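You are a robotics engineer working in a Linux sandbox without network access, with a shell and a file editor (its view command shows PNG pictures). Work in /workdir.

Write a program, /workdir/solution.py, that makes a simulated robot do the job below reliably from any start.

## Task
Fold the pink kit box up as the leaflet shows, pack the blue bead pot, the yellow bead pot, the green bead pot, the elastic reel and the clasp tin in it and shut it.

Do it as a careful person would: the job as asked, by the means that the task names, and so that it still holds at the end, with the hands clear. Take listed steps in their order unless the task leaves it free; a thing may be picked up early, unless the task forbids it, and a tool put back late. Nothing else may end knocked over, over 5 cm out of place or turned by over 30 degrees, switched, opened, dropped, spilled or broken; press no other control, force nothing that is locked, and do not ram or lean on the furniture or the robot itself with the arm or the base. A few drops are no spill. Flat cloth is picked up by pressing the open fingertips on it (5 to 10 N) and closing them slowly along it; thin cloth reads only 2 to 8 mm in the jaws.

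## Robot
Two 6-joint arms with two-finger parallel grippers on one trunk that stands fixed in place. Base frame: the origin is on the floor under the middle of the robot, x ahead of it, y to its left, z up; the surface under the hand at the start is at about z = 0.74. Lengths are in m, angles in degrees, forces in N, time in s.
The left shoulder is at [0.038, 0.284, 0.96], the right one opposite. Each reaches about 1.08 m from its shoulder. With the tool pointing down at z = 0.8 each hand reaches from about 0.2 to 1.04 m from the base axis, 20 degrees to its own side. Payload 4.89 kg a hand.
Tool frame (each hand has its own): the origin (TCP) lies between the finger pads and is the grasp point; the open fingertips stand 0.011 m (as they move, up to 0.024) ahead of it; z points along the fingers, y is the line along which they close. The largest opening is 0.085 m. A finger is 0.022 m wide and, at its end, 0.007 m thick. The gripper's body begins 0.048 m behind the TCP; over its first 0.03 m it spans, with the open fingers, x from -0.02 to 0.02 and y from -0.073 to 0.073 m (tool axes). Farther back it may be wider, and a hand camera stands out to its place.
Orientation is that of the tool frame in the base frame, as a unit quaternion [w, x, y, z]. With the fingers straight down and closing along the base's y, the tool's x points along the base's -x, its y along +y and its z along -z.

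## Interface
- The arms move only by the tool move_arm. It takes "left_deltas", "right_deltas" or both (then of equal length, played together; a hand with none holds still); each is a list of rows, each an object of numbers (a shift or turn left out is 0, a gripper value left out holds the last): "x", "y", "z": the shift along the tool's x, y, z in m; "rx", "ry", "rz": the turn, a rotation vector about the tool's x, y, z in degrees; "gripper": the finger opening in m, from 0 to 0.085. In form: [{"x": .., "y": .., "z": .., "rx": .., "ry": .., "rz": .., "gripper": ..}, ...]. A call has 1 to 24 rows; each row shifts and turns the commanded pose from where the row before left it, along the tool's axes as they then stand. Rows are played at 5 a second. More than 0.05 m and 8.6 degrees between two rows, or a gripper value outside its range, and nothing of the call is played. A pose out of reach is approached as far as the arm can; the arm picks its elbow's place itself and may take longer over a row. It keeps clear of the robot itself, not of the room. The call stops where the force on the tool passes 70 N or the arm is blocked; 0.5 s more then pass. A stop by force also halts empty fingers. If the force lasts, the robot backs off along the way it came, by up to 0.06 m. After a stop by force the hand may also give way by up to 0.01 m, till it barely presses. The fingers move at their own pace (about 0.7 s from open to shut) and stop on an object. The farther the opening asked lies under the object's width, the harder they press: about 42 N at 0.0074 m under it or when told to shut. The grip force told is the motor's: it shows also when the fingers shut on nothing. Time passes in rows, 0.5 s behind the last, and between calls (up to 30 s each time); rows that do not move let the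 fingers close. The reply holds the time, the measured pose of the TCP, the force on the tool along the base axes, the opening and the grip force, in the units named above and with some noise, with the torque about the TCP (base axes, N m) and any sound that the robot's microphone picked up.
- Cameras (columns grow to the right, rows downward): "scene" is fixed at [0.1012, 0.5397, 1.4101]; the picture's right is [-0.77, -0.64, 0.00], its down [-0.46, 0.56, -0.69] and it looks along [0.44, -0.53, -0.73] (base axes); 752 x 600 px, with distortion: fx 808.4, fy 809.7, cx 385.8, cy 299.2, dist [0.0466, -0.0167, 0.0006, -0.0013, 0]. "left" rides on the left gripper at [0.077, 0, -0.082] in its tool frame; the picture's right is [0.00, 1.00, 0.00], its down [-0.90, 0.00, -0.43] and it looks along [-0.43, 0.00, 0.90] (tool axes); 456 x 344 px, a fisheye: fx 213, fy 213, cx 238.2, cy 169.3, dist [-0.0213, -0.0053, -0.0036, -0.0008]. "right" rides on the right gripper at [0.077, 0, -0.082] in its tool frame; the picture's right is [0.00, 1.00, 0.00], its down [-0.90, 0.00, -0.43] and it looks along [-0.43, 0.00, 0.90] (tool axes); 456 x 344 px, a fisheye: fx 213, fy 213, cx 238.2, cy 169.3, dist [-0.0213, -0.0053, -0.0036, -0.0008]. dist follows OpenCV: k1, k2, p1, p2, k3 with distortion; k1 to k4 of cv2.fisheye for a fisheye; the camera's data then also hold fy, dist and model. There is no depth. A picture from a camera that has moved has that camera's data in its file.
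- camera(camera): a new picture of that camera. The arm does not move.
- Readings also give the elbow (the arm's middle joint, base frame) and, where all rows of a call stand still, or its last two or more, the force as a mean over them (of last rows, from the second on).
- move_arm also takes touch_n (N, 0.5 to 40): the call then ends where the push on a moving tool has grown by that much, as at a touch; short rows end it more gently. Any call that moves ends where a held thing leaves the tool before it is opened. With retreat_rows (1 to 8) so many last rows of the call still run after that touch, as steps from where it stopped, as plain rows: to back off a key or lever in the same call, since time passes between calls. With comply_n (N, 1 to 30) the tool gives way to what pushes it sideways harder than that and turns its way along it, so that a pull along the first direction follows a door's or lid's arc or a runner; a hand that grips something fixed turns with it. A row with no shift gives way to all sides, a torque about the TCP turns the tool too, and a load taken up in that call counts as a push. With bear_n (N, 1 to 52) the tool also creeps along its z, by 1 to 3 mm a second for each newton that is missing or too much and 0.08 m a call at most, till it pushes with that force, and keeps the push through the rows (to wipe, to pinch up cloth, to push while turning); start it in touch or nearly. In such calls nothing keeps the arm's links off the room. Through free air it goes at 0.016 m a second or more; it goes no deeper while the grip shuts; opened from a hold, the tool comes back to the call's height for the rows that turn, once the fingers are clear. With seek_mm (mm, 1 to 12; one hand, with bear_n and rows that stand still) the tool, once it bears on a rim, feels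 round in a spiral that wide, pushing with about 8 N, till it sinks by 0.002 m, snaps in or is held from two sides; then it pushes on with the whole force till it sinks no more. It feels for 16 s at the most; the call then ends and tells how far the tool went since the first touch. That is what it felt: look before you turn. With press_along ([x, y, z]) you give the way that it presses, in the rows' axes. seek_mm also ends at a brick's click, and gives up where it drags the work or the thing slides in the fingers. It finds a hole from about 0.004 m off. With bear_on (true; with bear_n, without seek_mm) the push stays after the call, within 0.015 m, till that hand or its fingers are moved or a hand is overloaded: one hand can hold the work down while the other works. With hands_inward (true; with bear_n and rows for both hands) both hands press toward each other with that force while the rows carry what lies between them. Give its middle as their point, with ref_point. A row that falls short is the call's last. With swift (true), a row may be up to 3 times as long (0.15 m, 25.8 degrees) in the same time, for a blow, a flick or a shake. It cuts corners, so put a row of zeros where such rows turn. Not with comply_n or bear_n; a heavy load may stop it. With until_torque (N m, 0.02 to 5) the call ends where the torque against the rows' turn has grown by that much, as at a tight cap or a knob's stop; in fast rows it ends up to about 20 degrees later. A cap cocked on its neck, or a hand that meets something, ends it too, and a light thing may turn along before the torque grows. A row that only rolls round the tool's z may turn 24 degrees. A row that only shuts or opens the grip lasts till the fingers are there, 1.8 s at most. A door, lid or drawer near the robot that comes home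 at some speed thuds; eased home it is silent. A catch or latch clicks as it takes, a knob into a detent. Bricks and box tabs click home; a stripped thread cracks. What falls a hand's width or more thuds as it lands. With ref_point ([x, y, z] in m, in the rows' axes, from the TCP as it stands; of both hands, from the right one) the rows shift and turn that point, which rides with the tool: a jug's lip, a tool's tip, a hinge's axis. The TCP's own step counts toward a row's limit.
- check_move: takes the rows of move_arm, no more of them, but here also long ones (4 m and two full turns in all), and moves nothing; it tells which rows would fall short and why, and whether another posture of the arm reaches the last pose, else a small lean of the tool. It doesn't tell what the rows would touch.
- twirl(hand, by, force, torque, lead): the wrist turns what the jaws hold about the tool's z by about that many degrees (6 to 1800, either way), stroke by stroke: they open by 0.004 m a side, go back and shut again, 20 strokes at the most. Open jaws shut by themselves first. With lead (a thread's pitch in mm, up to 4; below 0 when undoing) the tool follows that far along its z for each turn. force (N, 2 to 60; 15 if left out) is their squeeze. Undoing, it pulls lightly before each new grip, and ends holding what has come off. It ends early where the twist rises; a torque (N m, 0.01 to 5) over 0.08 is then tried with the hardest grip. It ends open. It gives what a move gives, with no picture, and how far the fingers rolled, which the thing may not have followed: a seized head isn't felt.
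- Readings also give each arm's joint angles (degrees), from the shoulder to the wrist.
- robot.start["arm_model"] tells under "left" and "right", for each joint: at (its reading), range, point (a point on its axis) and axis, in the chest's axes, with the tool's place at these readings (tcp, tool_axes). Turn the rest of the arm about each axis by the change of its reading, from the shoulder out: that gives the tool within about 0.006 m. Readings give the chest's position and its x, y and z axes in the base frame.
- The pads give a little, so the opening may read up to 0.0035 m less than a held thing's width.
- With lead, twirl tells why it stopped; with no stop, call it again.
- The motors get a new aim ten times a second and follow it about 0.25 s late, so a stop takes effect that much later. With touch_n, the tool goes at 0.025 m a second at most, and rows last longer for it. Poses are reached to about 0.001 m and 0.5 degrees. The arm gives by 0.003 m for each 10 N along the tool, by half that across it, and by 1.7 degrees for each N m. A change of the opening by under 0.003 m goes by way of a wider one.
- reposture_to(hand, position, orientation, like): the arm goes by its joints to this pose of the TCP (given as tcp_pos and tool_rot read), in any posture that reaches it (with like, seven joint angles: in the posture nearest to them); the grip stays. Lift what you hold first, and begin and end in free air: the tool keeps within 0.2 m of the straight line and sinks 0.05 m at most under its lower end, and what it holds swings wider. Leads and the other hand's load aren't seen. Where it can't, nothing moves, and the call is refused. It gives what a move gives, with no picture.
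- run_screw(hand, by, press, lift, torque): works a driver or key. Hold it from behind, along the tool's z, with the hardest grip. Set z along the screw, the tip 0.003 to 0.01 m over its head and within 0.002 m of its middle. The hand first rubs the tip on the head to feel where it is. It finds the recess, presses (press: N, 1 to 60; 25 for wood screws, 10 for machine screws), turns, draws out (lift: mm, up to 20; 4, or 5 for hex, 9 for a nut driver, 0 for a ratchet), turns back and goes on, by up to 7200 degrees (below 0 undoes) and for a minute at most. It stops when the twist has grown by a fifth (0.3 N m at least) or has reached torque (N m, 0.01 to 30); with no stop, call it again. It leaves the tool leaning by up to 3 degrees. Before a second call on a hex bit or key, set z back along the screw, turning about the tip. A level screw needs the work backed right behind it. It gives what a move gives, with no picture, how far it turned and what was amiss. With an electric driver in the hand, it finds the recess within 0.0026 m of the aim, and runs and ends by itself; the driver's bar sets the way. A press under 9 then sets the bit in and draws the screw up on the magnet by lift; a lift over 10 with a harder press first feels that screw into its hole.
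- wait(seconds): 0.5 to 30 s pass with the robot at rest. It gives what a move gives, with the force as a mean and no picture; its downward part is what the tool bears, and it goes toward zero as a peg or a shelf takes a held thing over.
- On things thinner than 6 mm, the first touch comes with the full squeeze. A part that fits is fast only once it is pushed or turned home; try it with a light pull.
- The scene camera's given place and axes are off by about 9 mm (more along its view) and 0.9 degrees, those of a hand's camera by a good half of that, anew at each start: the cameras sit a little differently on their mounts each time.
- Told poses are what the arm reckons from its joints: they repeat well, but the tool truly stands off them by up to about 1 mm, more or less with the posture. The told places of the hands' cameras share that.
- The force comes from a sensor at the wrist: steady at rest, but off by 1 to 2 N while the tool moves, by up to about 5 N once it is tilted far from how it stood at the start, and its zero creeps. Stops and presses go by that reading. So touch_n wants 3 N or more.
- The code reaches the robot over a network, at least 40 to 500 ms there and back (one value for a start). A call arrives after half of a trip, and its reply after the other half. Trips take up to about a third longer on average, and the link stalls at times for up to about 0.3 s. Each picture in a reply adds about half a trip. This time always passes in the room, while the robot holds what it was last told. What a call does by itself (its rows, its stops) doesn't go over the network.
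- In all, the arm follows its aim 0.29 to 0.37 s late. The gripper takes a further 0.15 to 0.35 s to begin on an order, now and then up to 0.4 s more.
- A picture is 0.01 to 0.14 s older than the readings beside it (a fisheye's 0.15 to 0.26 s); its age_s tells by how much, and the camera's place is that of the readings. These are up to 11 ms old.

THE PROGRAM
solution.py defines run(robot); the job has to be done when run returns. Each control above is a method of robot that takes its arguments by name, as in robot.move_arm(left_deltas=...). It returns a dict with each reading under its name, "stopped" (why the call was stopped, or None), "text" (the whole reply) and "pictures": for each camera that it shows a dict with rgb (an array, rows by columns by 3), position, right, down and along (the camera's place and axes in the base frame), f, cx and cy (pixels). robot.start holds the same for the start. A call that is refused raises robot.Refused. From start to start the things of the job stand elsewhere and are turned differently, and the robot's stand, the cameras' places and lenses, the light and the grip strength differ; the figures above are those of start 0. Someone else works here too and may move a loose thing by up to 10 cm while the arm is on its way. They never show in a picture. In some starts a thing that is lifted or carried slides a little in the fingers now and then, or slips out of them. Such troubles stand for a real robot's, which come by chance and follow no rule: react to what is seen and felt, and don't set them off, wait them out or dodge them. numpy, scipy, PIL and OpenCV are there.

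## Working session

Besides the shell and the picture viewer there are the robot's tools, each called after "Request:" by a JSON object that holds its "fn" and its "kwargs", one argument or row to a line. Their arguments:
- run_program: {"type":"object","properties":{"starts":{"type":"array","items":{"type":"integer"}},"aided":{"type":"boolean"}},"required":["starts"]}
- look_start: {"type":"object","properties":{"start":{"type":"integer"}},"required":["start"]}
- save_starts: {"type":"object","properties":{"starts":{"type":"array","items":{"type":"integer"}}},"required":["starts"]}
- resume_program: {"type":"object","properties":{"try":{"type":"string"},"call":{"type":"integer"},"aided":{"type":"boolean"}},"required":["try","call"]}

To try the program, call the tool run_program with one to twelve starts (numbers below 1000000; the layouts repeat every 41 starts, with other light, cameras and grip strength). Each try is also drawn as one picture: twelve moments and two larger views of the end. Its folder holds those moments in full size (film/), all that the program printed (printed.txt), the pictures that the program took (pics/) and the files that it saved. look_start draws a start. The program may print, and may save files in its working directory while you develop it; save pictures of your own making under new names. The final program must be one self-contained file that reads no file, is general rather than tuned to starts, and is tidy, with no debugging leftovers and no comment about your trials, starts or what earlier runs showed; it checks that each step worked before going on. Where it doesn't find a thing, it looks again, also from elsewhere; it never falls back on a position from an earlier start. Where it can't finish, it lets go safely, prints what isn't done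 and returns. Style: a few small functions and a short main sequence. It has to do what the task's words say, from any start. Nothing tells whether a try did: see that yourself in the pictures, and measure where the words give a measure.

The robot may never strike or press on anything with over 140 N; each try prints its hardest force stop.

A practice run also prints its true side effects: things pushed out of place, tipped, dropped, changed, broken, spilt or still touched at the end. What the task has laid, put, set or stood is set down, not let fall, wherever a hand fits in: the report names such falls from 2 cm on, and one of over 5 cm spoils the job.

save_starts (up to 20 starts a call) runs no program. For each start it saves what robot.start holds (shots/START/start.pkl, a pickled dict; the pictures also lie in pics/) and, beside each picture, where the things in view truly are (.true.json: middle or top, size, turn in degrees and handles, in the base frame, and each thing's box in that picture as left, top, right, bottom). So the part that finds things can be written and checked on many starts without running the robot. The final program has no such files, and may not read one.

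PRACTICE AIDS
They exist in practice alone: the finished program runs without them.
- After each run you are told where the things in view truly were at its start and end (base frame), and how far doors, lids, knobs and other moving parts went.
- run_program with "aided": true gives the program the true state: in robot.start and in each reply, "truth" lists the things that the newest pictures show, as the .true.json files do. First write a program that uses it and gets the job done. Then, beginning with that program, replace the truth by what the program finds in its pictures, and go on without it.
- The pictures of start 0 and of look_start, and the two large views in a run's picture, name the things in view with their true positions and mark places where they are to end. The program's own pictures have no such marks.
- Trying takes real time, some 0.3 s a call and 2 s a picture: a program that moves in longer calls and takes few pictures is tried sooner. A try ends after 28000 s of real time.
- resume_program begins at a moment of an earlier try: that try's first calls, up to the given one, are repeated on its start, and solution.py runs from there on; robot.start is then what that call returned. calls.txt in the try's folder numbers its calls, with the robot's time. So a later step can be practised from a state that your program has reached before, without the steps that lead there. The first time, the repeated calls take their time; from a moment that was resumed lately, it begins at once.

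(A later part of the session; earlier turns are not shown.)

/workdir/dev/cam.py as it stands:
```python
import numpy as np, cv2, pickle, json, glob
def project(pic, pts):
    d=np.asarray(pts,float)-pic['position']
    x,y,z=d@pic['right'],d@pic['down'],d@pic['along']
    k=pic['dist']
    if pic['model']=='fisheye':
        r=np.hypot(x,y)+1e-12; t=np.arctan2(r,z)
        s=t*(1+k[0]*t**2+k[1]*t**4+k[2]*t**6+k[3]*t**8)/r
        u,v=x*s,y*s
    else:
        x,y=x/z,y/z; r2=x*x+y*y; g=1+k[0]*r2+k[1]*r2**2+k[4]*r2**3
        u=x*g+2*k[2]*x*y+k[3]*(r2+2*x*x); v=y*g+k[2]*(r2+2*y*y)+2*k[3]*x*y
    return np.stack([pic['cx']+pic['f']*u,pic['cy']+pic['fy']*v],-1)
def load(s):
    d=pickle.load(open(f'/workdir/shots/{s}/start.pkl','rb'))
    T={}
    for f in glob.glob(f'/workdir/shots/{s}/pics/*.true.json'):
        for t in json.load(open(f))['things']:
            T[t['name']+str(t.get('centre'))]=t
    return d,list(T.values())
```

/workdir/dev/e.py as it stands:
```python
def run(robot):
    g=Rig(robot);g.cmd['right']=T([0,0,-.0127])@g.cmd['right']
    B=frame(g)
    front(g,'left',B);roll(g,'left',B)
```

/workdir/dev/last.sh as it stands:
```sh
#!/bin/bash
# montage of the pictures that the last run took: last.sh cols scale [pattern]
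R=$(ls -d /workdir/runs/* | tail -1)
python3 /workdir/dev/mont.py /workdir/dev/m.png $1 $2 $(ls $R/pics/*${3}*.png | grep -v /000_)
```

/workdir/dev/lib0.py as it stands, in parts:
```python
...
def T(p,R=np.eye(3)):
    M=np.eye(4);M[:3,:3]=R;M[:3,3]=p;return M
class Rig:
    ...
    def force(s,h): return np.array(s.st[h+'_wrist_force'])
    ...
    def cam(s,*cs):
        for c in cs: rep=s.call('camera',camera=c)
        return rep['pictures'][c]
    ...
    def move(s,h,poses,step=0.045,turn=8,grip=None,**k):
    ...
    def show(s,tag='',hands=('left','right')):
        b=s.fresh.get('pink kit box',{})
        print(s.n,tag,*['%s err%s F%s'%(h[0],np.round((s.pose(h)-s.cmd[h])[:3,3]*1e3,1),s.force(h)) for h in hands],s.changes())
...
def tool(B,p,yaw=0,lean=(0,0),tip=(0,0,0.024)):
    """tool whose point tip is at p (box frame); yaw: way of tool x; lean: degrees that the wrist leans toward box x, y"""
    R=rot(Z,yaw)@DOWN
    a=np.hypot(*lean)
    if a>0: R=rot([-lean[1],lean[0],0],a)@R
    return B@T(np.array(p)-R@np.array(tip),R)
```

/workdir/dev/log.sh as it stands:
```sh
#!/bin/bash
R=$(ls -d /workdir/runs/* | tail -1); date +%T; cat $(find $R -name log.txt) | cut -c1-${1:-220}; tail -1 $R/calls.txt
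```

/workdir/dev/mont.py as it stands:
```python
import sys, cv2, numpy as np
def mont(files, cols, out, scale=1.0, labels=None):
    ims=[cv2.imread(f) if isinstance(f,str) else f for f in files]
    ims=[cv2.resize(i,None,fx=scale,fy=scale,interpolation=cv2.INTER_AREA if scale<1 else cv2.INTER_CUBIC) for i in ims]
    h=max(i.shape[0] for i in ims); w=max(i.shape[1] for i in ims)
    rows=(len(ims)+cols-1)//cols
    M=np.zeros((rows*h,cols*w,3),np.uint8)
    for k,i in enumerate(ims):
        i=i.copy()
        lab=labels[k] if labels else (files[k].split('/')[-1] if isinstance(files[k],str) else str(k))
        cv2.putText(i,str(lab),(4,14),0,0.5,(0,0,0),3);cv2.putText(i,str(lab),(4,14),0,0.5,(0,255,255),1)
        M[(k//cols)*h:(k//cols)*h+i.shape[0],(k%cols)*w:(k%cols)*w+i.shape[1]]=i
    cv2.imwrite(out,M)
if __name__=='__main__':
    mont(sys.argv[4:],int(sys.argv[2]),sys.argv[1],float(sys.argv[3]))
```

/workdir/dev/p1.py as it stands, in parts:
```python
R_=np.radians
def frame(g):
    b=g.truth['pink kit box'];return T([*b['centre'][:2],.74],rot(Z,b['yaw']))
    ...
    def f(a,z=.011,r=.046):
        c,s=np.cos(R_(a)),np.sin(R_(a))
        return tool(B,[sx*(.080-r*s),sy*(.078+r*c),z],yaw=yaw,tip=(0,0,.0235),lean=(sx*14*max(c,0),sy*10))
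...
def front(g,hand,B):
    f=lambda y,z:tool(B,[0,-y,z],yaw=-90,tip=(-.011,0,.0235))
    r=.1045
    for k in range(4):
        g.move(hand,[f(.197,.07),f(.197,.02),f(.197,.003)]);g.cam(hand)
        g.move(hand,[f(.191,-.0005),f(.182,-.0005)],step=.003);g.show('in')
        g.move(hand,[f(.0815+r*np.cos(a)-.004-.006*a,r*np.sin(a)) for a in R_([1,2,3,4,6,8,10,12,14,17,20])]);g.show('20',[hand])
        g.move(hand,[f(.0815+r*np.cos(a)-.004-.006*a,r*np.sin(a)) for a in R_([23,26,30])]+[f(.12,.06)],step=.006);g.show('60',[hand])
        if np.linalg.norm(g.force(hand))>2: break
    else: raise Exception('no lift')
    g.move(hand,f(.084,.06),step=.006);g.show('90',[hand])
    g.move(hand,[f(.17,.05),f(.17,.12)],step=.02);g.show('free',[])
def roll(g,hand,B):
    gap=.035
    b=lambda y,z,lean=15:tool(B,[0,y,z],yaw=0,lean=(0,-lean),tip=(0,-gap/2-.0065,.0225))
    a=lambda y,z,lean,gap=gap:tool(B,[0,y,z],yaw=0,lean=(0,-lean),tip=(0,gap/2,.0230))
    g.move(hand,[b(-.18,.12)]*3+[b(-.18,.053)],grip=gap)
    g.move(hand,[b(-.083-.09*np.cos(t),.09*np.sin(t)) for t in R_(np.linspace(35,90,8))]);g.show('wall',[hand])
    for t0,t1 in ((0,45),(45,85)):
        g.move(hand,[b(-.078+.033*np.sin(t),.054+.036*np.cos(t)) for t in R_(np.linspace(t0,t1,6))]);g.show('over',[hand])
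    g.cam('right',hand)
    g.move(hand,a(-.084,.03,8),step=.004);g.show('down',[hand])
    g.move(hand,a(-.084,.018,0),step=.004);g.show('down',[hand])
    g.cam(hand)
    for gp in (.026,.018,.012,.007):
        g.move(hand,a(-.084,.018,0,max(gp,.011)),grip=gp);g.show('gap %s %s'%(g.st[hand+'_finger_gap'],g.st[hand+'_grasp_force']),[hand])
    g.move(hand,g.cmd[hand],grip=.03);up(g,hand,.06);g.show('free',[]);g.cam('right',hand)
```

Request:
{"fn": "resume_program", "kwargs": {
  "try": "019_start32",
  "call": 59,
  "aided": true
}}

```text
start 32: the program ran to its end; ended at 246 s after 29 calls; force stops 0; side effects: kit box is still touched; picture: runs/023_start32/film.png
truly, at the start (base frame, m): pink kit box middle [0.425, 0.013, 0.741], turned -179.0 degrees; bead pot middle [0.56, 0.255, 0.748], turned 164.0 degrees; pink kit box inside top [0.425, 0.011, 0.743], turned -179.0 degrees; bead pot middle [0.601, 0.151, 0.748], turned -125.0 degrees; bead pot middle [0.597, 0.046, 0.748], turned 159.0 degrees; elastic reel middle [0.632, -0.039, 0.748], turned -80.0 degrees; clasp tin middle [0.632, -0.172, 0.748], turned 91.0 degrees; leaflet middle [0.784, 0.071, 0.873], turned -89.0 degrees; pink kit box left lid wing middle [0.519, -0.197, 0.741], turned to 0.0 degrees (shut 90.0, open 0.0); pink kit box left back ear middle [0.528, -0.092, 0.741], turned to 0.0 degrees (shut 90.0, open 0.0); pink kit box left front ear middle [0.525, 0.122, 0.741], turned to -0.0 degrees (shut 90.0, open 0.0); pink kit box lid middle [0.427, -0.195, 0.741], turned to -0.0 degrees (shut 90.0, open 0.0); pink kit box left side middle [0.527, 0.014, 0.741], turned to -0.0 degrees (shut 90.0, open 0.0); pink kit box back wall middle [0.426, -0.094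, 0.741], turned to -0.0 degrees (shut 90.0, open 0.0); orange t-shirt middle [0.487, 0.474, 0.77], its own corners (two of the hem, then the upper outer ends) [[0.505, 0.467, 0.745], [0.471, 0.525, 0.745], [0.449, 0.561, 0.749], [0.553, 0.401, 0.745]], the middle of its top edge [0.487, 0.589, 0.745], 24% lying open; pink kit box lid flap middle [0.429, -0.292, 0.741], turned to -0.0 degrees (shut 90.0, open 0.0)
truly, at the end (base frame, m): pink kit box middle [0.429, 0.013, 0.741], turned -179.0 degrees; bead pot middle [0.56, 0.255, 0.748], turned 164.0 degrees; pink kit box inside top [0.429, 0.012, 0.743], turned -179.0 degrees; bead pot middle [0.601, 0.151, 0.748], turned -125.0 degrees; bead pot middle [0.597, 0.046, 0.748], turned 159.0 degrees; elastic reel middle [0.632, -0.039, 0.748], turned -80.0 degrees; clasp tin middle [0.632, -0.172, 0.748], turned 91.0 degrees; pink kit box right back ear middle [0.374, -0.071, 0.772], turned to 79.8 degrees (shut 90.0, open 0.0); pink kit box left back ear middle [0.486, -0.07, 0.772], turned to 79.1 degrees (shut 90.0, open 0.0); pink kit box back wall middle [0.43, -0.094, 0.742], turned to 0.3 degrees (shut 90.0, open 0.0); pink kit box right side middle [0.346, 0.012, 0.766], turned to 75.7 degrees (shut 90.0, open 0.0); pink kit box left side middle [0.512, 0.014, 0.766], turned to 76.0 degrees (shut 90.0, open 0.0); pink kit box right front ear middle [0.372, 0.099, 0.773], turned to 73.2 degrees (shut 90.0, open 0.0); pink kit box left front ear middle [0.483, 0.101, 0.773], turned to 72.9 degrees (shut 90.0, open 0.0); pink kit box front wall middle [0.428, 0.12, 0.742], turned to -0.0 degrees (shut 90.0, open 0.0); pink kit box inner wall middle [0.427, 0.167, 0.764], turned to -0.5 degrees (shut 90.0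, open 0.0)
truly, parts that move: pink kit box left lid wing turns from 90 (shut) to 0 (open) degrees: 0 at the start, 0 to 0 on the way, 0 at the end; pink kit box left back ear turns from 90 (shut) to 0 (open) degrees: 0 at the start, 0 to 79.1 on the way, 79.1 at the end; pink kit box left front ear turns from 90 (shut) to 0 (open) degrees: -0 at the start, -0 to 73 on the way, 72.9 at the end; pink kit box lid turns from 90 (shut) to 0 (open) degrees: -0 at the start, -0 to -0 on the way, -0 at the end; pink kit box left side turns from 90 (shut) to 0 (open) degrees: -0 at the start, -0 to 76 on the way, 76 at the end; pink kit box back wall turns from 90 (shut) to 0 (open) degrees: -0 at the start, -0 to 0.3 on the way, 0.3 at the end; pink kit box lid flap turns from 90 (shut) to 0 (open) degrees: -0 at the start, -0 to -0 on the way, -0 at the end; pink kit box right back ear turns from 90 (shut) to 0 (open) degrees: 79.9 at the start, 79.8 to 79.9 on the way, 79.8 at the end
```

```bash
cd /workdir; bash dev/log.sh; bash dev/last.sh 3 1
```

```text
12:33:23
3 in l err[0.2 4.4 0.5] F[-1.4 13.8  3.1] r err[ 0.1  0.  12.7] F[-4.  -3.4 31.5] box=(0.428, 0.013, 0.741, -179.0, 0) bw=0.2 fw=0.0 iw=-0.0 lbe=79.1 ls=76.0 rbe=79.9 rfe=73.2 rs=75.7 wt=-0.0
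4 20 l err[0.3 2.5 0.3] F[-0.2  9.9  2.2] fw=4.7 iw=14.7 wt=18.0
5 60 l err[-0.4  0.1 -0.1] F[-0.3  0.7 -0.1] fw=0.2 iw=-1.6 wt=5.2
8 in l err[-0.1  3.9  0.5] F[-1.5 13.5  3.7] r err[ 0.5 -0.4 12.7] F[-3.3 -4.3 31.2] 
9 20 l err[ 0.   1.7 -0.1] F[0.2 6.8 1. ] box=(0.429, 0.013, 0.741, -179.0, 0) fw=7.1 iw=10.5 wt=21.1
10 60 l err[0.2 0.4 0. ] F[-0.8  3.   0.6] fw=12.4 iw=12.0 wt=80.6
11 90 l err[-0.3  0.   0.3] F[-0.6  0.9 -0.5] fw=-0.0 iw=-0.5 lfe=72.9
12 free 
14 wall l err[-0.  -0.8 -0.2] F[ 0.3  0.2 -1.2] wt=46.6
15 over l err[-0.3  0.2 -0.3] F[0.5 0.1 0. ] 
16 over l err[-0.4 -0.2 -0.3] F[0.  0.1 0.2] 
19 down l err[-0.8 -0.5 -0.4] F[0.2 0.3 0.6] 
20 down l err[-0.4 -0.3 -0.4] F[-0.2  0.3  0.1] 
22 gap 0.026 0.1 l err[-0.5 -0.4 -0.8] F[-0.2 -0.2  0.1] 
23 gap 0.018 0.0 l err[-0.2 -0.4 -0.4] F[-0.6  0.4 -0.8] 
24 gap 0.0176 2.2 l err[-0.2 -0.3 -0.6] F[-0.7 -0.9 -0.1] 
25 gap 0.0072 0.1 l err[-0.4  0.2 -0.4] F[-0.7 -0.5 -0.7] 
27 free 
88 245.4 s camera
```

```bash
cd /workdir
python3 - <<'E'
s=open('dev/p1.py').read()
a=s.index("    for k in range(4):");b=s.index("def roll")
s=s[:a]+'''    arc=lambda A:[f(.0815+.1005*np.cos(a),(.1005+.004*np.cos(a))*np.sin(a)-.005*np.sin(a)**2) for a in R_(A)]
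    for k in range(4):
        g.move(hand,[f(.197,.07),f(.197,.02),f(.197,.003)]);g.cam(hand)
        g.move(hand,[f(.191,-.0005),f(.182,-.0005)],step=.003);g.show('in')
        g.move(hand,arc([1,2,3,4,6,8,10,12,14,16,18,20,22,24,26,28,30,33,36,40]));g.show('40',[hand])
        if np.linalg.norm(g.force(hand))>1.6: break
    else: raise Exception('no lift')
    g.move(hand,arc(np.arange(45,91,5)));g.show('90',[hand])
    g.move(hand,[f(.14,.09),f(.19,.07),f(.19,.12)],step=.02);g.show('free',[])
'''+s[b:]
s=s.replace("""[b(-.18,.12)]*3+[b(-.18,.053)],grip=gap)
    g.move(hand,[b(-.083-.09*np.cos(t),.09*np.sin(t)) for t in R_(np.linspace(35,90,8))]);g.show('wall',[hand])""","""[b(-.18,.12)]*3+[b(-.18,.045)],grip=gap)
    g.move(hand,[b(-.083-.08*np.cos(t),.08*np.sin(t)) for t in R_(np.linspace(35,90,8))]);g.show('wall',[hand])""").replace(".054+.036*np.cos(t)",".054+.028*np.cos(t)")
open('dev/p1.py','w').write(s)
E
cat dev/lib0.py dev/p1.py dev/e.py > solution.py
```

```text
(no output)
```

Request:
{"fn": "resume_program", "kwargs": {
  "try": "019_start32",
  "call": 59,
  "aided": true
}}

```text
start 32: the program ran to its end; ended at 244 s after 23 calls; force stops 0; side effects: kit box is still touched; kit box inner is still touched; picture: runs/024_start32/film.png
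truly, at the start (base frame, m): pink kit box middle [0.425, 0.013, 0.741], turned -179.0 degrees; bead pot middle [0.56, 0.255, 0.748], turned 164.0 degrees; pink kit box inside top [0.425, 0.011, 0.743], turned -179.0 degrees; bead pot middle [0.601, 0.151, 0.748], turned -125.0 degrees; bead pot middle [0.597, 0.046, 0.748], turned 159.0 degrees; elastic reel middle [0.632, -0.039, 0.748], turned -80.0 degrees; clasp tin middle [0.632, -0.172, 0.748], turned 91.0 degrees; leaflet middle [0.784, 0.071, 0.873], turned -89.0 degrees; pink kit box left lid wing middle [0.519, -0.197, 0.741], turned to 0.0 degrees (shut 90.0, open 0.0); pink kit box left back ear middle [0.528, -0.092, 0.741], turned to 0.0 degrees (shut 90.0, open 0.0); pink kit box left front ear middle [0.525, 0.122, 0.741], turned to -0.0 degrees (shut 90.0, open 0.0); pink kit box lid middle [0.427, -0.195, 0.741], turned to -0.0 degrees (shut 90.0, open 0.0); pink kit box left side middle [0.527, 0.014, 0.741], turned to -0.0 degrees (shut 90.0, open 0.0); pink kit box back wall middle [0.426, -0.094, 0.741], turned to -0.0 degrees (shut 90.0, open 0.0); orange t-shirt middle [0.487, 0.474, 0.77], its own corners (two of the hem, then the upper outer ends) [[0.505, 0.467, 0.745], [0.471, 0.525, 0.745], [0.449, 0.561, 0.749], [0.553, 0.401, 0.745]], the middle of its top edge [0.487, 0.589, 0.745], 24% lying open; pink kit box lid flap middle [0.429, -0.292, 0.741], turned to -0.0 degrees (shut 90.0, open 0.0)
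truly, at the end (base frame, m): pink kit box middle [0.429, 0.013, 0.741], turned -179.0 degrees; bead pot middle [0.56, 0.255, 0.748], turned 164.0 degrees; pink kit box inside top [0.429, 0.012, 0.743], turned -179.0 degrees; bead pot middle [0.601, 0.151, 0.748], turned -125.0 degrees; bead pot middle [0.597, 0.046, 0.748], turned 159.0 degrees; elastic reel middle [0.632, -0.039, 0.748], turned -80.0 degrees; clasp tin middle [0.632, -0.172, 0.748], turned 91.0 degrees; pink kit box inner wall middle [0.428, 0.079, 0.803], turned to 5.5 degrees (shut 90.0, open 0.0); pink kit box wall top middle [0.428, 0.105, 0.791], turned to 76.7 degrees (shut 90.0, open 0.0); pink kit box front wall middle [0.428, 0.102, 0.766], turned to 74.5 degrees (shut 90.0, open 0.0); pink kit box right front ear middle [0.376, 0.091, 0.771], turned to 90.0 degrees (shut 90.0, open 0.0); pink kit box right back ear middle [0.377, -0.071, 0.771], turned to 79.8 degrees (shut 90.0, open 0.0); pink kit box left back ear middle [0.483, -0.07, 0.771], turned to 79.1 degrees (shut 90.0, open 0.0); pink kit box right side middle [0.348, 0.012, 0.766], turned to 80.7 degrees (shut 90.0, open 0.0); pink kit box left side middle [0.509, 0.014, 0.766], turned to 80.8 degrees (shut 90.0, open 0.0); pink kit box back wall middle [0.43, -0.094, 0.742], turned to 0.1 degrees (shut 90.0, open 0.0)
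truly, parts that move: pink kit box left lid wing turns from 90 (shut) to 0 (open) degrees: 0 at the start, 0 to 0 on the way, 0 at the end; pink kit box left back ear turns from 90 (shut) to 0 (open) degrees: 0 at the start, 0 to 79.1 on the way, 79.1 at the end; pink kit box left front ear turns from 90 (shut) to 0 (open) degrees: -0 at the start, -0 to 127 on the way, 89 at the end; pink kit box lid turns from 90 (shut) to 0 (open) degrees: -0 at the start, -0 to -0 on the way, -0 at the end; pink kit box left side turns from 90 (shut) to 0 (open) degrees: -0 at the start, -0 to 91.6 on the way, 80.8 at the end; pink kit box back wall turns from 90 (shut) to 0 (open) degrees: -0 at the start, -0 to 0.3 on the way, 0.1 at the end; pink kit box lid flap turns from 90 (shut) to 0 (open) degrees: -0 at the start, -0 to -0 on the way, -0 at the end; pink kit box right back ear turns from 90 (shut) to 0 (open) degrees: 79.9 at the start, 79.8 to 79.9 on the way, 79.8 at the end
```

```bash
cd /workdir; bash dev/log.sh; bash dev/last.sh 3 1
```

```text
12:36:00
3 in l err[0.2 4.5 0.5] F[-1.5 14.1  3.3] r err[ 0.1  0.  12.7] F[-4.  -3.5 31.8] box=(0.428, 0.013, 0.741, -179.0, 0) bw=0.2 fw=0.1 iw=-0.0 lbe=79.1 ls=76.0 rbe=79.9 rfe=73.2 rs=75.7 wt=-0.0
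4 40 l err[0.1 1.3 0.1] F[-0.6  4.6  0.9] fw=23.1 iw=13.9 wt=19.9
5 90 l err[-0.4  0.   0.1] F[0.2 2.  1.2] fw=75.7 iw=8.8 ls=73.2 rfe=84.6 rs=73.1 wt=23.6
6 free fw=34.9 iw=1.1 lfe=73.0 rfe=73.3
8 wall l err[-0.3  0.  -0.2] F[-0.3  1.8  0.2] box=(0.429, 0.013, 0.741, -179.0, 0) fw=84.2 iw=3.8 ls=72.3 rfe=87.5 rs=72.3 wt=16.2
9 over l err[-0.2 -0.2  1. ] F[-1.8  2.8  3.6] fw=95.5 iw=10.0 lfe=108.0 rfe=108.0 wt=28.4
10 over l err[-0.  -1.   5.6] F[-3.7  0.8 15.1] fw=96.6 iw=13.8 lfe=121.6 rfe=121.8 rs=75.2 wt=52.3
13 down l err[ 0.7 -1.9  8.8] F[-3.  -2.2 21.7] fw=90.0 iw=8.6 lfe=127.0 ls=91.6 rfe=126.8 rs=91.6 wt=86.3
14 down l err[0.9 1.7 4.9] F[ 0.3  8.5 12.3] fw=90.5 iw=5.6 lfe=107.6 ls=88.6 rfe=90.0 wt=84.8
16 gap 0.0424 5.9 l err[ 0.8 -0.9  3.3] F[ 0.5 -0.1  8.7] fw=88.9 iw=6.6 lfe=104.6 rfe=89.5 rs=88.9 wt=85.9
17 gap 0.0424 5.1 l err[ 0.9 -1.1  3. ] F[ 0.1 -0.9  7.3] fw=84.5 iw=7.6 lfe=98.1 wt=89.6
18 gap 0.0424 5.1 l err[ 1.2 -1.4  2.7] F[ 0.1 -1.7  7.4] fw=81.0 iw=8.6 lfe=93.6 ls=89.4 rfe=89.0 wt=92.3
19 gap 0.0424 5.1 l err[ 1.2 -1.5  2.6] F[ 0.2 -0.7  8. ] lfe=93.1 rs=89.4 wt=92.8
  [21] stopped in row 2 (left hand): the held thing left the tool; the commanded pose is now the measured one
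21 free fw=71.4 iw=5.5 lfe=85.6 ls=80.8 rfe=85.8 rs=80.7 wt=76.8
82 243.7 s camera
```

View /workdir/dev/m.png

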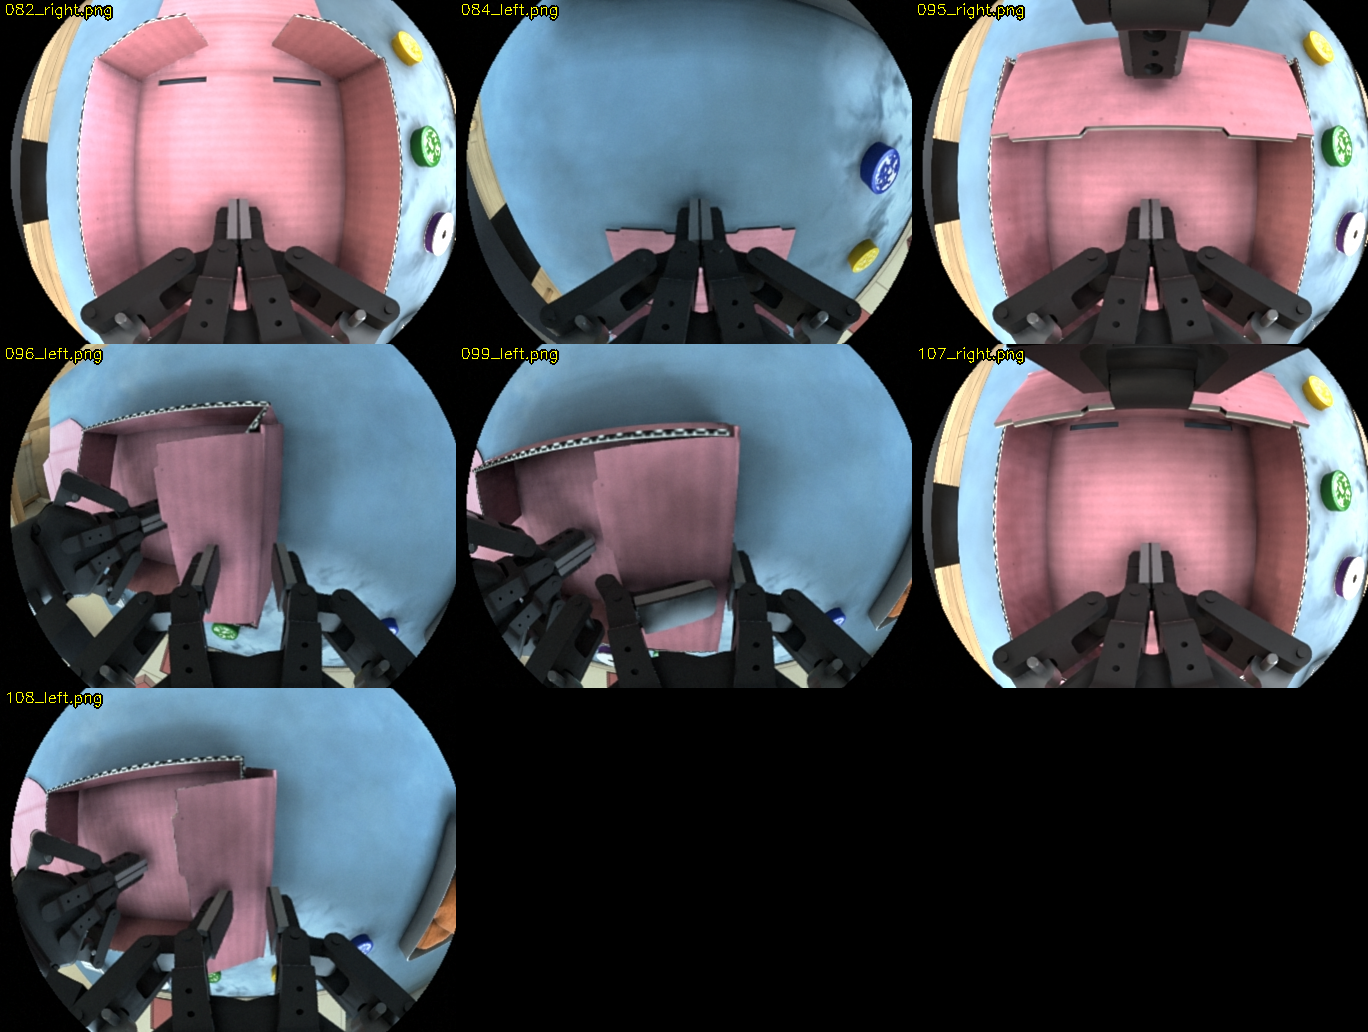

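```bash
cd /workdir
grep -h -E "'(rs|ls)': 1[3-7][0-9]" runs/0[01]*/printed.txt | cut -c1-260 | grep -v "134\." | head -20; grep -l -E "'(rs|ls)': 1(3[6-9]|[4-7][0-9])" runs/0[01]*/printed.txt; grep -h -E "side[^,]*1[4-7][0-9]" runs/00*/printed.txt | cut -c1-300 | head
```

```text
19 (150, [-12.18, 1.86, 13.78]) [0.43, 0.014, 0.741] -180.0 0 {'rs': 144.7, 'rbe': -21.7, 'rfe': -21.7}
14 max [0.43, 0.013, 0.741] 180.0 0 {'rs': 135.0, 'rbe': -1.3, 'rfe': -1.4}
16 max [0.43, 0.013, 0.741] 180.0 0 {'rs': 135.3, 'rbe': -1.7, 'rfe': -1.8}
28 max [0.427, 0.013, 0.741] -180.0 0 {'ls': 132.3, 'rbe': -1.2, 'rs': 80.6}
22 ear r err[ 1.3 -0.1  0.5] F[ 2.7 -3.2  3.4] [0.433, 0.01, 0.741] 171.0 0 {'ls': 135.9, 'lbe': -4.6, 'rs': 69.0, 'lfe': -4.6, 'rfe': 7.1, 'rbe': 83.0}
runs/015_start32/printed.txt
```

```bash
cd /workdir; cat runs/020_start32/pics/105_left.json | head -c 900; echo; ls runs/00[3-6]*/pics | head -60; cat >> dev/cam.py <<'E'
def loadpic(f):
    j=json.load(open(f.replace('.png','.json')))
    j['rgb']=cv2.imread(f)[...,::-1].copy()
    for k in ('position','right','down','along'): j[k]=np.array(j[k])
    return j
E
```

```text
{"position": [0.3482, 0.0902, 0.921], "right": [-0.0121, 0.9999, 0.0083], "down": [0.9044, 0.0074, 0.4266], "along": [0.4265, 0.0125, -0.9044], "f": 213.0, "cx": 238.2, "cy": 169.3, "fy": 213.0, "dist": [-0.0213, -0.0053, -0.0036, -0.0008], "model": "fisheye", "age_s": 0.23}
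runs/003_start32/pics:
000_left.json
000_left.png
000_right.json
000_right.png
000_scene.json
000_scene.png
003_left.json
003_left.png

runs/004_start32/pics:
000_left.json
000_left.png
000_right.json
000_right.png
000_scene.json
000_scene.png
011_right.json
011_right.png
012_left.json
012_left.png
022_right.json
022_right.png
023_scene.json
023_scene.png
025_right.json
025_right.png
028_right.json
028_right.png

runs/005_start32/pics:
000_left.json
000_left.png
000_right.json
000_right.png
000_scene.json
000_scene.png
007_left.json
007_left.png
025_left.json
025_left.png
032_left.json
032_left.png

runs/006_start32/pics:
000_left.json
000_left.png
000_right.json
000_right.png
000_scene.json
000_scene.png
007_left.json
007_left.png
019_right.json
019_right.png
030_right.json
030_right.png
037_right.json
037_right.png
```

```bash
cd /workdir; cat > /tmp/r.py <<'E'
import sys;sys.path.insert(0,'dev')
from cam import *
def rect(pic,c,yaw,x0,x1,y0,y1,s=3000,z=.7426):
    xs=np.arange(x0,x1,1/s);ys=np.arange(y1,y0,-1/s)
    X,Y=np.meshgrid(xs,ys);w=(X+1j*Y)*np.exp(1j*np.radians(yaw))+c[0]+1j*c[1]
    uv=project(pic,np.stack([w.real,w.imag,np.full(X.shape,z)],-1)).astype(np.float32)
    im=cv2.remap(pic['rgb'][...,::-1].copy(),uv[...,0],uv[...,1],cv2.INTER_CUBIC)
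    for x in np.arange(np.ceil(x0*100),x1*100,1):
        u=int((x/100-x0)*s);cv2.line(im,(u,0),(u,8),(0,0,0));cv2.putText(im,'%d'%x,(u-8,22),0,.4,(0,0,0))
    for y in np.arange(np.ceil(y0*100),y1*100,1):
        v=int((y1-y/100)*s);cv2.line(im,(0,v),(8,v),(0,0,0));cv2.putText(im,'%d'%y,(10,v+4),0,.4,(0,0,0))
    return im
if __name__=='__main__':
  p=loadpic('runs/020_start32/pics/105_left.png')
  a=rect(p,(.429,.012),-179.2,-.11,.11,-.21,-.05,4000)
  cv2.imwrite('dev/m.png',a)
E
python3 /tmp/r.py
```

```text
(no output)
```

View /workdir/dev/m.png

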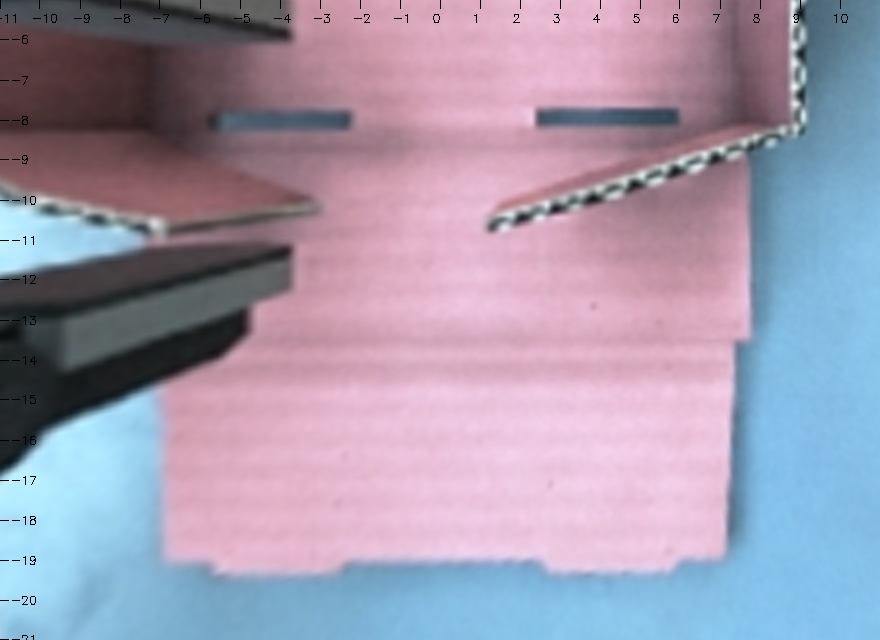

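```bash
cd /workdir; cat >> dev/p1.py <<'E'
def poke(g,hand,B,sx,yaw=-90):
    f=lambda x,z:tool(B,[sx*x,-.055,z],yaw=yaw,tip=(0,0,.0235))
    g.move(hand,[f(.115,.09)]*3+[f(.115,.035)]*2+[f(.1,.035),f(.087,.035)]+[f(.087,.035)]*5);g.show('poke',[hand])
    g.move(hand,[f(.095,.035),f(.11,.035),f(.11,.1)]);g.show('free',[])
E
cat > dev/e.py <<'E'
def run(robot):
    g=Rig(robot);g.cmd['right']=T([0,0,-.0127])@g.cmd['right']
    B=frame(g);hand='left'
    front(g,'left',B)
    poke(g,hand,B,1);poke(g,hand,B,-1)
    b=lambda y,z:tool(B,[0,y,z],yaw=-90,tip=(-.011,0,.0235),lean=(0,-10))
    g.move(hand,[b(-.18,.12)]*3+[b(-.18,.05)]);g.cam('right')
    g.move(hand,[b(-.083-.09*np.cos(t),.09*np.sin(t)) for t in R_(np.linspace(35,90,8))]);g.cam('right');g.show('wall',[hand])
    for t in R_([20,40,55,70,80,85,90,95,100,110,120,130]):
        g.move(hand,[b(-.077+.042*np.sin(t),.053+.042*np.cos(t))],step=.005);g.show('over %.0f'%np.degrees(t),[hand])
        if g.force(hand)[2]>25: break
    g.cam('right','left')
    g.move(hand,[b(-.077+.042*np.sin(t),.053+.042*np.cos(t)) for t in R_([100,80,60,30,0])]+[b(-.16,.1)],step=.02);g.cam('right');g.show('free',[])
E
cat dev/lib0.py dev/p1.py dev/e.py > solution.py
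```

```text
(no output)
```

Request:
{"fn": "resume_program", "kwargs": {
  "try": "019_start32",
  "call": 59,
  "aided": true
}}

```text
start 32: the program ran to its end; ended at 255 s after 34 calls; force stops 0; side effects: kit box is still touched; picture: runs/025_start32/film.png
truly, at the start (base frame, m): pink kit box middle [0.425, 0.013, 0.741], turned -179.0 degrees; bead pot middle [0.56, 0.255, 0.748], turned 164.0 degrees; pink kit box inside top [0.425, 0.011, 0.743], turned -179.0 degrees; bead pot middle [0.601, 0.151, 0.748], turned -125.0 degrees; bead pot middle [0.597, 0.046, 0.748], turned 159.0 degrees; elastic reel middle [0.632, -0.039, 0.748], turned -80.0 degrees; clasp tin middle [0.632, -0.172, 0.748], turned 91.0 degrees; leaflet middle [0.784, 0.071, 0.873], turned -89.0 degrees; pink kit box left lid wing middle [0.519, -0.197, 0.741], turned to 0.0 degrees (shut 90.0, open 0.0); pink kit box left back ear middle [0.528, -0.092, 0.741], turned to 0.0 degrees (shut 90.0, open 0.0); pink kit box left front ear middle [0.525, 0.122, 0.741], turned to -0.0 degrees (shut 90.0, open 0.0); pink kit box lid middle [0.427, -0.195, 0.741], turned to -0.0 degrees (shut 90.0, open 0.0); pink kit box left side middle [0.527, 0.014, 0.741], turned to -0.0 degrees (shut 90.0, open 0.0); pink kit box back wall middle [0.426, -0.094, 0.741], turned to -0.0 degrees (shut 90.0, open 0.0); orange t-shirt middle [0.487, 0.474, 0.77], its own corners (two of the hem, then the upper outer ends) [[0.505, 0.467, 0.745], [0.471, 0.525, 0.745], [0.449, 0.561, 0.749], [0.553, 0.401, 0.745]], the middle of its top edge [0.487, 0.589, 0.745], 24% lying open; pink kit box lid flap middle [0.429, -0.292, 0.741], turned to -0.0 degrees (shut 90.0, open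 0.0)
truly, at the end (base frame, m): pink kit box middle [0.429, 0.013, 0.741], turned -179.0 degrees; bead pot middle [0.56, 0.255, 0.748], turned 164.0 degrees; pink kit box inside top [0.429, 0.012, 0.743], turned -179.0 degrees; bead pot middle [0.601, 0.151, 0.748], turned -125.0 degrees; bead pot middle [0.597, 0.046, 0.748], turned 159.0 degrees; elastic reel middle [0.632, -0.039, 0.748], turned -80.0 degrees; clasp tin middle [0.632, -0.172, 0.748], turned 91.0 degrees; pink kit box right back ear middle [0.377, -0.07, 0.771], turned to 79.8 degrees (shut 90.0, open 0.0); pink kit box left back ear middle [0.484, -0.069, 0.771], turned to 79.1 degrees (shut 90.0, open 0.0); pink kit box right side middle [0.348, 0.012, 0.766], turned to 80.3 degrees (shut 90.0, open 0.0); pink kit box back wall middle [0.431, -0.093, 0.742], turned to 0.3 degrees (shut 90.0, open 0.0); pink kit box left side middle [0.51, 0.014, 0.766], turned to 80.4 degrees (shut 90.0, open 0.0); pink kit box inner wall middle [0.427, 0.172, 0.766], turned to 1.1 degrees (shut 90.0, open 0.0); pink kit box wall top middle [0.427, 0.147, 0.754], turned to 10.7 degrees (shut 90.0, open 0.0); pink kit box right front ear middle [0.375, 0.099, 0.771], turned to 73.3 degrees (shut 90.0, open 0.0); pink kit box left front ear middle [0.481, 0.101, 0.771], turned to 73.0 degrees (shut 90.0, open 0.0)
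truly, parts that move: pink kit box left lid wing turns from 90 (shut) to 0 (open) degrees: 0 at the start, 0 to 0 on the way, 0 at the end; pink kit box left back ear turns from 90 (shut) to 0 (open) degrees: 0 at the start, 0 to 79.1 on the way, 79.1 at the end; pink kit box left front ear turns from 90 (shut) to 0 (open) degrees: -0 at the start, -0 to 75 on the way, 73 at the end; pink kit box lid turns from 90 (shut) to 0 (open) degrees: -0 at the start, -0 to -0 on the way, -0 at the end; pink kit box left side turns from 90 (shut) to 0 (open) degrees: -0 at the start, -0 to 92 on the way, 80.4 at the end; pink kit box back wall turns from 90 (shut) to 0 (open) degrees: -0 at the start, -0 to 0.3 on the way, 0.3 at the end; pink kit box lid flap turns from 90 (shut) to 0 (open) degrees: -0 at the start, -0 to -0 on the way, -0 at the end; pink kit box right back ear turns from 90 (shut) to 0 (open) degrees: 79.9 at the start, 79.8 to 79.9 on the way, 79.8 at the end
```

```bash
cd /workdir; bash dev/log.sh; bash dev/last.sh 3 1
```

```text
12:39:24
3 in l err[0.3 4.5 0.5] F[-1.  13.2  3. ] r err[ 0.1  0.  12.7] F[-4.2 -3.3 31.7] box=(0.428, 0.013, 0.741, -179.0, 0) bw=0.2 fw=-0.0 iw=-0.0 lbe=79.1 ls=76.0 rbe=79.9 rfe=73.2 rs=75.7 wt=-0.0
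4 40 l err[ 0.8  0.4 -0.2] F[-0.1  0.2 -0.5] iw=-1.6 wt=1.1
7 in l err[0.1 4.1 0.6] F[-1.6 12.7  3.3] r err[ 0.4 -0.3 12.7] F[-3.6 -4.  31.5] 
8 40 l err[0.1 1.  0.5] F[-0.6  4.4  1. ] box=(0.429, 0.013, 0.741, -179.0, 0) fw=24.0 iw=13.8 wt=18.8
9 90 l err[ 0.   0.2 -0.6] F[-0.1  2.   1.5] fw=75.2 iw=9.1 ls=73.3 rfe=84.5 rs=73.2 wt=24.2
10 free fw=34.6 iw=1.1 lfe=73.0 rfe=73.3
11 poke l err[-1.6  0.4 -0.4] F[-5.7  0.8  1.4] fw=28.6 rfe=87.5 rs=91.4 wt=10.8
12 free rfe=73.3 rs=80.3
13 poke l err[ 2.4 -0.2  0.1] F[ 8.2 -1.1  0.5] fw=0.1 lfe=75.0 ls=92.0
14 free fw=12.8 lfe=73.0 ls=80.4
18 wall l err[-0.6  0.1  0.3] F[-0.1  0.5 -0.3] 
19 over 20 l err[-0.  -0.2 -0.1] F[-0.3  0.8 -0.6] 
20 over 40 l err[-0.2 -0.2  0.3] F[-0.1 -0.7 -0.4] 
21 over 55 l err[-0.1 -0.  -0.5] F[-0.2 -0.7 -0.3] 
22 over 70 l err[-0.3  0.1 -0.8] F[-0.1  0.4  0. ] 
23 over 80 l err[-0.3  0.2 -0.3] F[-0.6  0.5 -0.1] 
24 over 85 l err[-0.4  0.7 -0.8] F[ 0.  -0.5  0.4] 
25 over 90 l err[ 0.2  0.2 -0. ] F[-0.1  0.1  0. ] 
26 over 95 l err[-0.5  0.1 -0.5] F[-0.7 -0.1  0.4] 
27 over 100 l err[-0.6  0.7 -0.7] F[-0.7  0.  -0.5] 
28 over 110 l err[-0.4 -0.2 -0.3] F[ 0.  -0.5  0. ] 
29 over 120 l err[-0.4 -0.3 -0.4] F[0.6 0.4 0.1] 
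30 over 130 l err[-0.6  0.7 -0.2] F[-0.6 -0.2  0.5] 
34 free 
93 255.1 s camera
```

```bash
cd /workdir; sed -i 's/^    poke(g,hand,B,1);poke(g,hand,B,-1)$//' dev/e.py; cat dev/lib0.py dev/p1.py dev/e.py > solution.py
```

```text
(no output)
```

Request:
{"fn": "resume_program", "kwargs": {
  "try": "019_start32",
  "call": 59,
  "aided": true
}}

```text
start 32: the program ran to its end; ended at 230 s after 22 calls; force stops 0; side effects: kit box is still touched; picture: runs/026_start32/film.png
truly, at the start (base frame, m): pink kit box middle [0.425, 0.013, 0.741], turned -179.0 degrees; bead pot middle [0.56, 0.255, 0.748], turned 164.0 degrees; pink kit box inside top [0.425, 0.011, 0.743], turned -179.0 degrees; bead pot middle [0.601, 0.151, 0.748], turned -125.0 degrees; bead pot middle [0.597, 0.046, 0.748], turned 159.0 degrees; elastic reel middle [0.632, -0.039, 0.748], turned -80.0 degrees; clasp tin middle [0.632, -0.172, 0.748], turned 91.0 degrees; leaflet middle [0.784, 0.071, 0.873], turned -89.0 degrees; pink kit box left lid wing middle [0.519, -0.197, 0.741], turned to 0.0 degrees (shut 90.0, open 0.0); pink kit box left back ear middle [0.528, -0.092, 0.741], turned to 0.0 degrees (shut 90.0, open 0.0); pink kit box left front ear middle [0.525, 0.122, 0.741], turned to -0.0 degrees (shut 90.0, open 0.0); pink kit box lid middle [0.427, -0.195, 0.741], turned to -0.0 degrees (shut 90.0, open 0.0); pink kit box left side middle [0.527, 0.014, 0.741], turned to -0.0 degrees (shut 90.0, open 0.0); pink kit box back wall middle [0.426, -0.094, 0.741], turned to -0.0 degrees (shut 90.0, open 0.0); orange t-shirt middle [0.487, 0.474, 0.77], its own corners (two of the hem, then the upper outer ends) [[0.505, 0.467, 0.745], [0.471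, 0.525, 0.745], [0.449, 0.561, 0.749], [0.553, 0.401, 0.745]], the middle of its top edge [0.487, 0.589, 0.745], 24% lying open; pink kit box lid flap middle [0.429, -0.292, 0.741], turned to -0.0 degrees (shut 90.0, open 0.0)
truly, at the end (base frame, m): pink kit box middle [0.429, 0.013, 0.741], turned -179.0 degrees; bead pot middle [0.56, 0.255, 0.748], turned 164.0 degrees; pink kit box inside top [0.429, 0.011, 0.743], turned -179.0 degrees; bead pot middle [0.601, 0.151, 0.748], turned -125.0 degrees; bead pot middle [0.597, 0.046, 0.748], turned 159.0 degrees; elastic reel middle [0.632, -0.039, 0.748], turned -80.0 degrees; clasp tin middle [0.632, -0.172, 0.748], turned 91.0 degrees; pink kit box right back ear middle [0.375, -0.071, 0.771], turned to 79.8 degrees (shut 90.0, open 0.0); pink kit box inner wall middle [0.428, 0.125, 0.813], turned to 11.8 degrees (shut 90.0, open 0.0); pink kit box left back ear middle [0.484, -0.07, 0.771], turned to 79.1 degrees (shut 90.0, open 0.0); pink kit box right side middle [0.347, 0.012, 0.766], turned to 78.6 degrees (shut 90.0, open 0.0); pink kit box back wall middle [0.43, -0.094, 0.742], turned to 0.3 degrees (shut 90.0, open 0.0); pink kit box left side middle [0.51, 0.014, 0.766], turned to 78.4 degrees (shut 90.0, open 0.0); pink kit box wall top middle [0.428, 0.125, 0.785], turned to 25.6 degrees (shut 90.0, open 0.0); pink kit box right front ear middle [0.375, 0.096, 0.772], turned to 79.3 degrees (shut 90.0, open 0.0); pink kit box left front ear middle [0.481, 0.098, 0.772], turned to 79.1 degrees (shut 90.0, open 0.0)
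truly, parts that move: pink kit box left lid wing turns from 90 (shut) to 0 (open) degrees: 0 at the start, 0 to 0 on the way, 0 at the end; pink kit box left back ear turns from 90 (shut) to 0 (open) degrees: 0 at the start, 0 to 79.1 on the way, 79.1 at the end; pink kit box left front ear turns from 90 (shut) to 0 (open) degrees: -0 at the start, -0 to 121.3 on the way, 79.1 at the end; pink kit box lid turns from 90 (shut) to 0 (open) degrees: -0 at the start, -0 to -0 on the way, -0 at the end; pink kit box left side turns from 90 (shut) to 0 (open) degrees: -0 at the start, -0 to 78.4 on the way, 78.4 at the end; pink kit box back wall turns from 90 (shut) to 0 (open) degrees: -0 at the start, -0 to 0.3 on the way, 0.3 at the end; pink kit box lid flap turns from 90 (shut) to 0 (open) degrees: -0 at the start, -0 to -0 on the way, -0 at the end; pink kit box right back ear turns from 90 (shut) to 0 (open) degrees: 79.9 at the start, 79.8 to 79.9 on the way, 79.8 at the end
```

```bash
cd /workdir; bash dev/log.sh; bash dev/last.sh 3 1
```

```text
12:41:05
3 in l err[0.2 4.5 0.5] F[-1.3 14.2  3. ] r err[ 0.1  0.  12.7] F[-4.1 -3.6 31.7] box=(0.428, 0.013, 0.741, -179.0, 0) bw=0.2 fw=0.0 iw=-0.0 lbe=79.1 ls=76.0 rbe=79.9 rfe=73.2 rs=75.7 wt=-0.0
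4 40 l err[0.3 1.4 0.3] F[-0.6  4.2  0.8] fw=23.3 iw=13.9 wt=19.5
5 90 l err[-0.5 -0.4  0.2] F[-0.4  1.5  1.1] fw=77.0 iw=8.3 ls=73.2 rfe=85.1 rs=73.2 wt=22.2
6 free fw=35.6 iw=1.2 lfe=73.0 rfe=73.3
10 wall l err[-0.1 -0.2 -0.5] F[-0.2  2.2 -0.2] box=(0.429, 0.013, 0.741, -179.0, 0) fw=81.9 iw=3.8 ls=72.5 rfe=86.7 rs=72.5 wt=15.7
11 over 20 l err[0.3 0.2 0.2] F[1.  1.8 0.2] fw=92.3 iw=5.2 rfe=96.6 wt=17.3
12 over 40 l err[-0.3  0.4  0.3] F[0.8 2.6 1.7] fw=94.6 iw=10.8 rfe=104.9 wt=26.6
13 over 55 l err[-0.3  0.5  1.4] F[0.6 0.3 4.8] fw=95.3 iw=13.6 rfe=109.1 wt=36.2
14 over 70 l err[-0.3 -0.1  2.1] F[-1.4  0.9  6.2] iw=15.5 lfe=116.3 rfe=116.3 rs=75.0 wt=47.9
15 over 80 l err[-0.2  0.2  4.4] F[-2.7  3.5 10.8] fw=95.9 iw=25.8 lfe=118.6 rfe=118.7 rs=76.4 wt=45.2
16 over 85 l err[-0.2  0.4  6.5] F[-3.   3.  17.7] iw=28.0 lfe=119.4 rfe=119.6 rs=76.9
17 over 90 l err[-0.2  0.3  9.3] F[-4.1  3.6 23.1] lfe=120.1 rfe=120.3 rs=77.5 wt=46.7
18 over 95 l err[-0.2 -0.1 12.4] F[-6.   4.8 31.4] iw=26.7 lfe=120.9 rfe=121.1 rs=78.0 wt=48.9
22 free iw=11.8 lfe=79.1 ls=78.4 rfe=79.3 rs=78.6 wt=25.6
81 229.6 s camera
```

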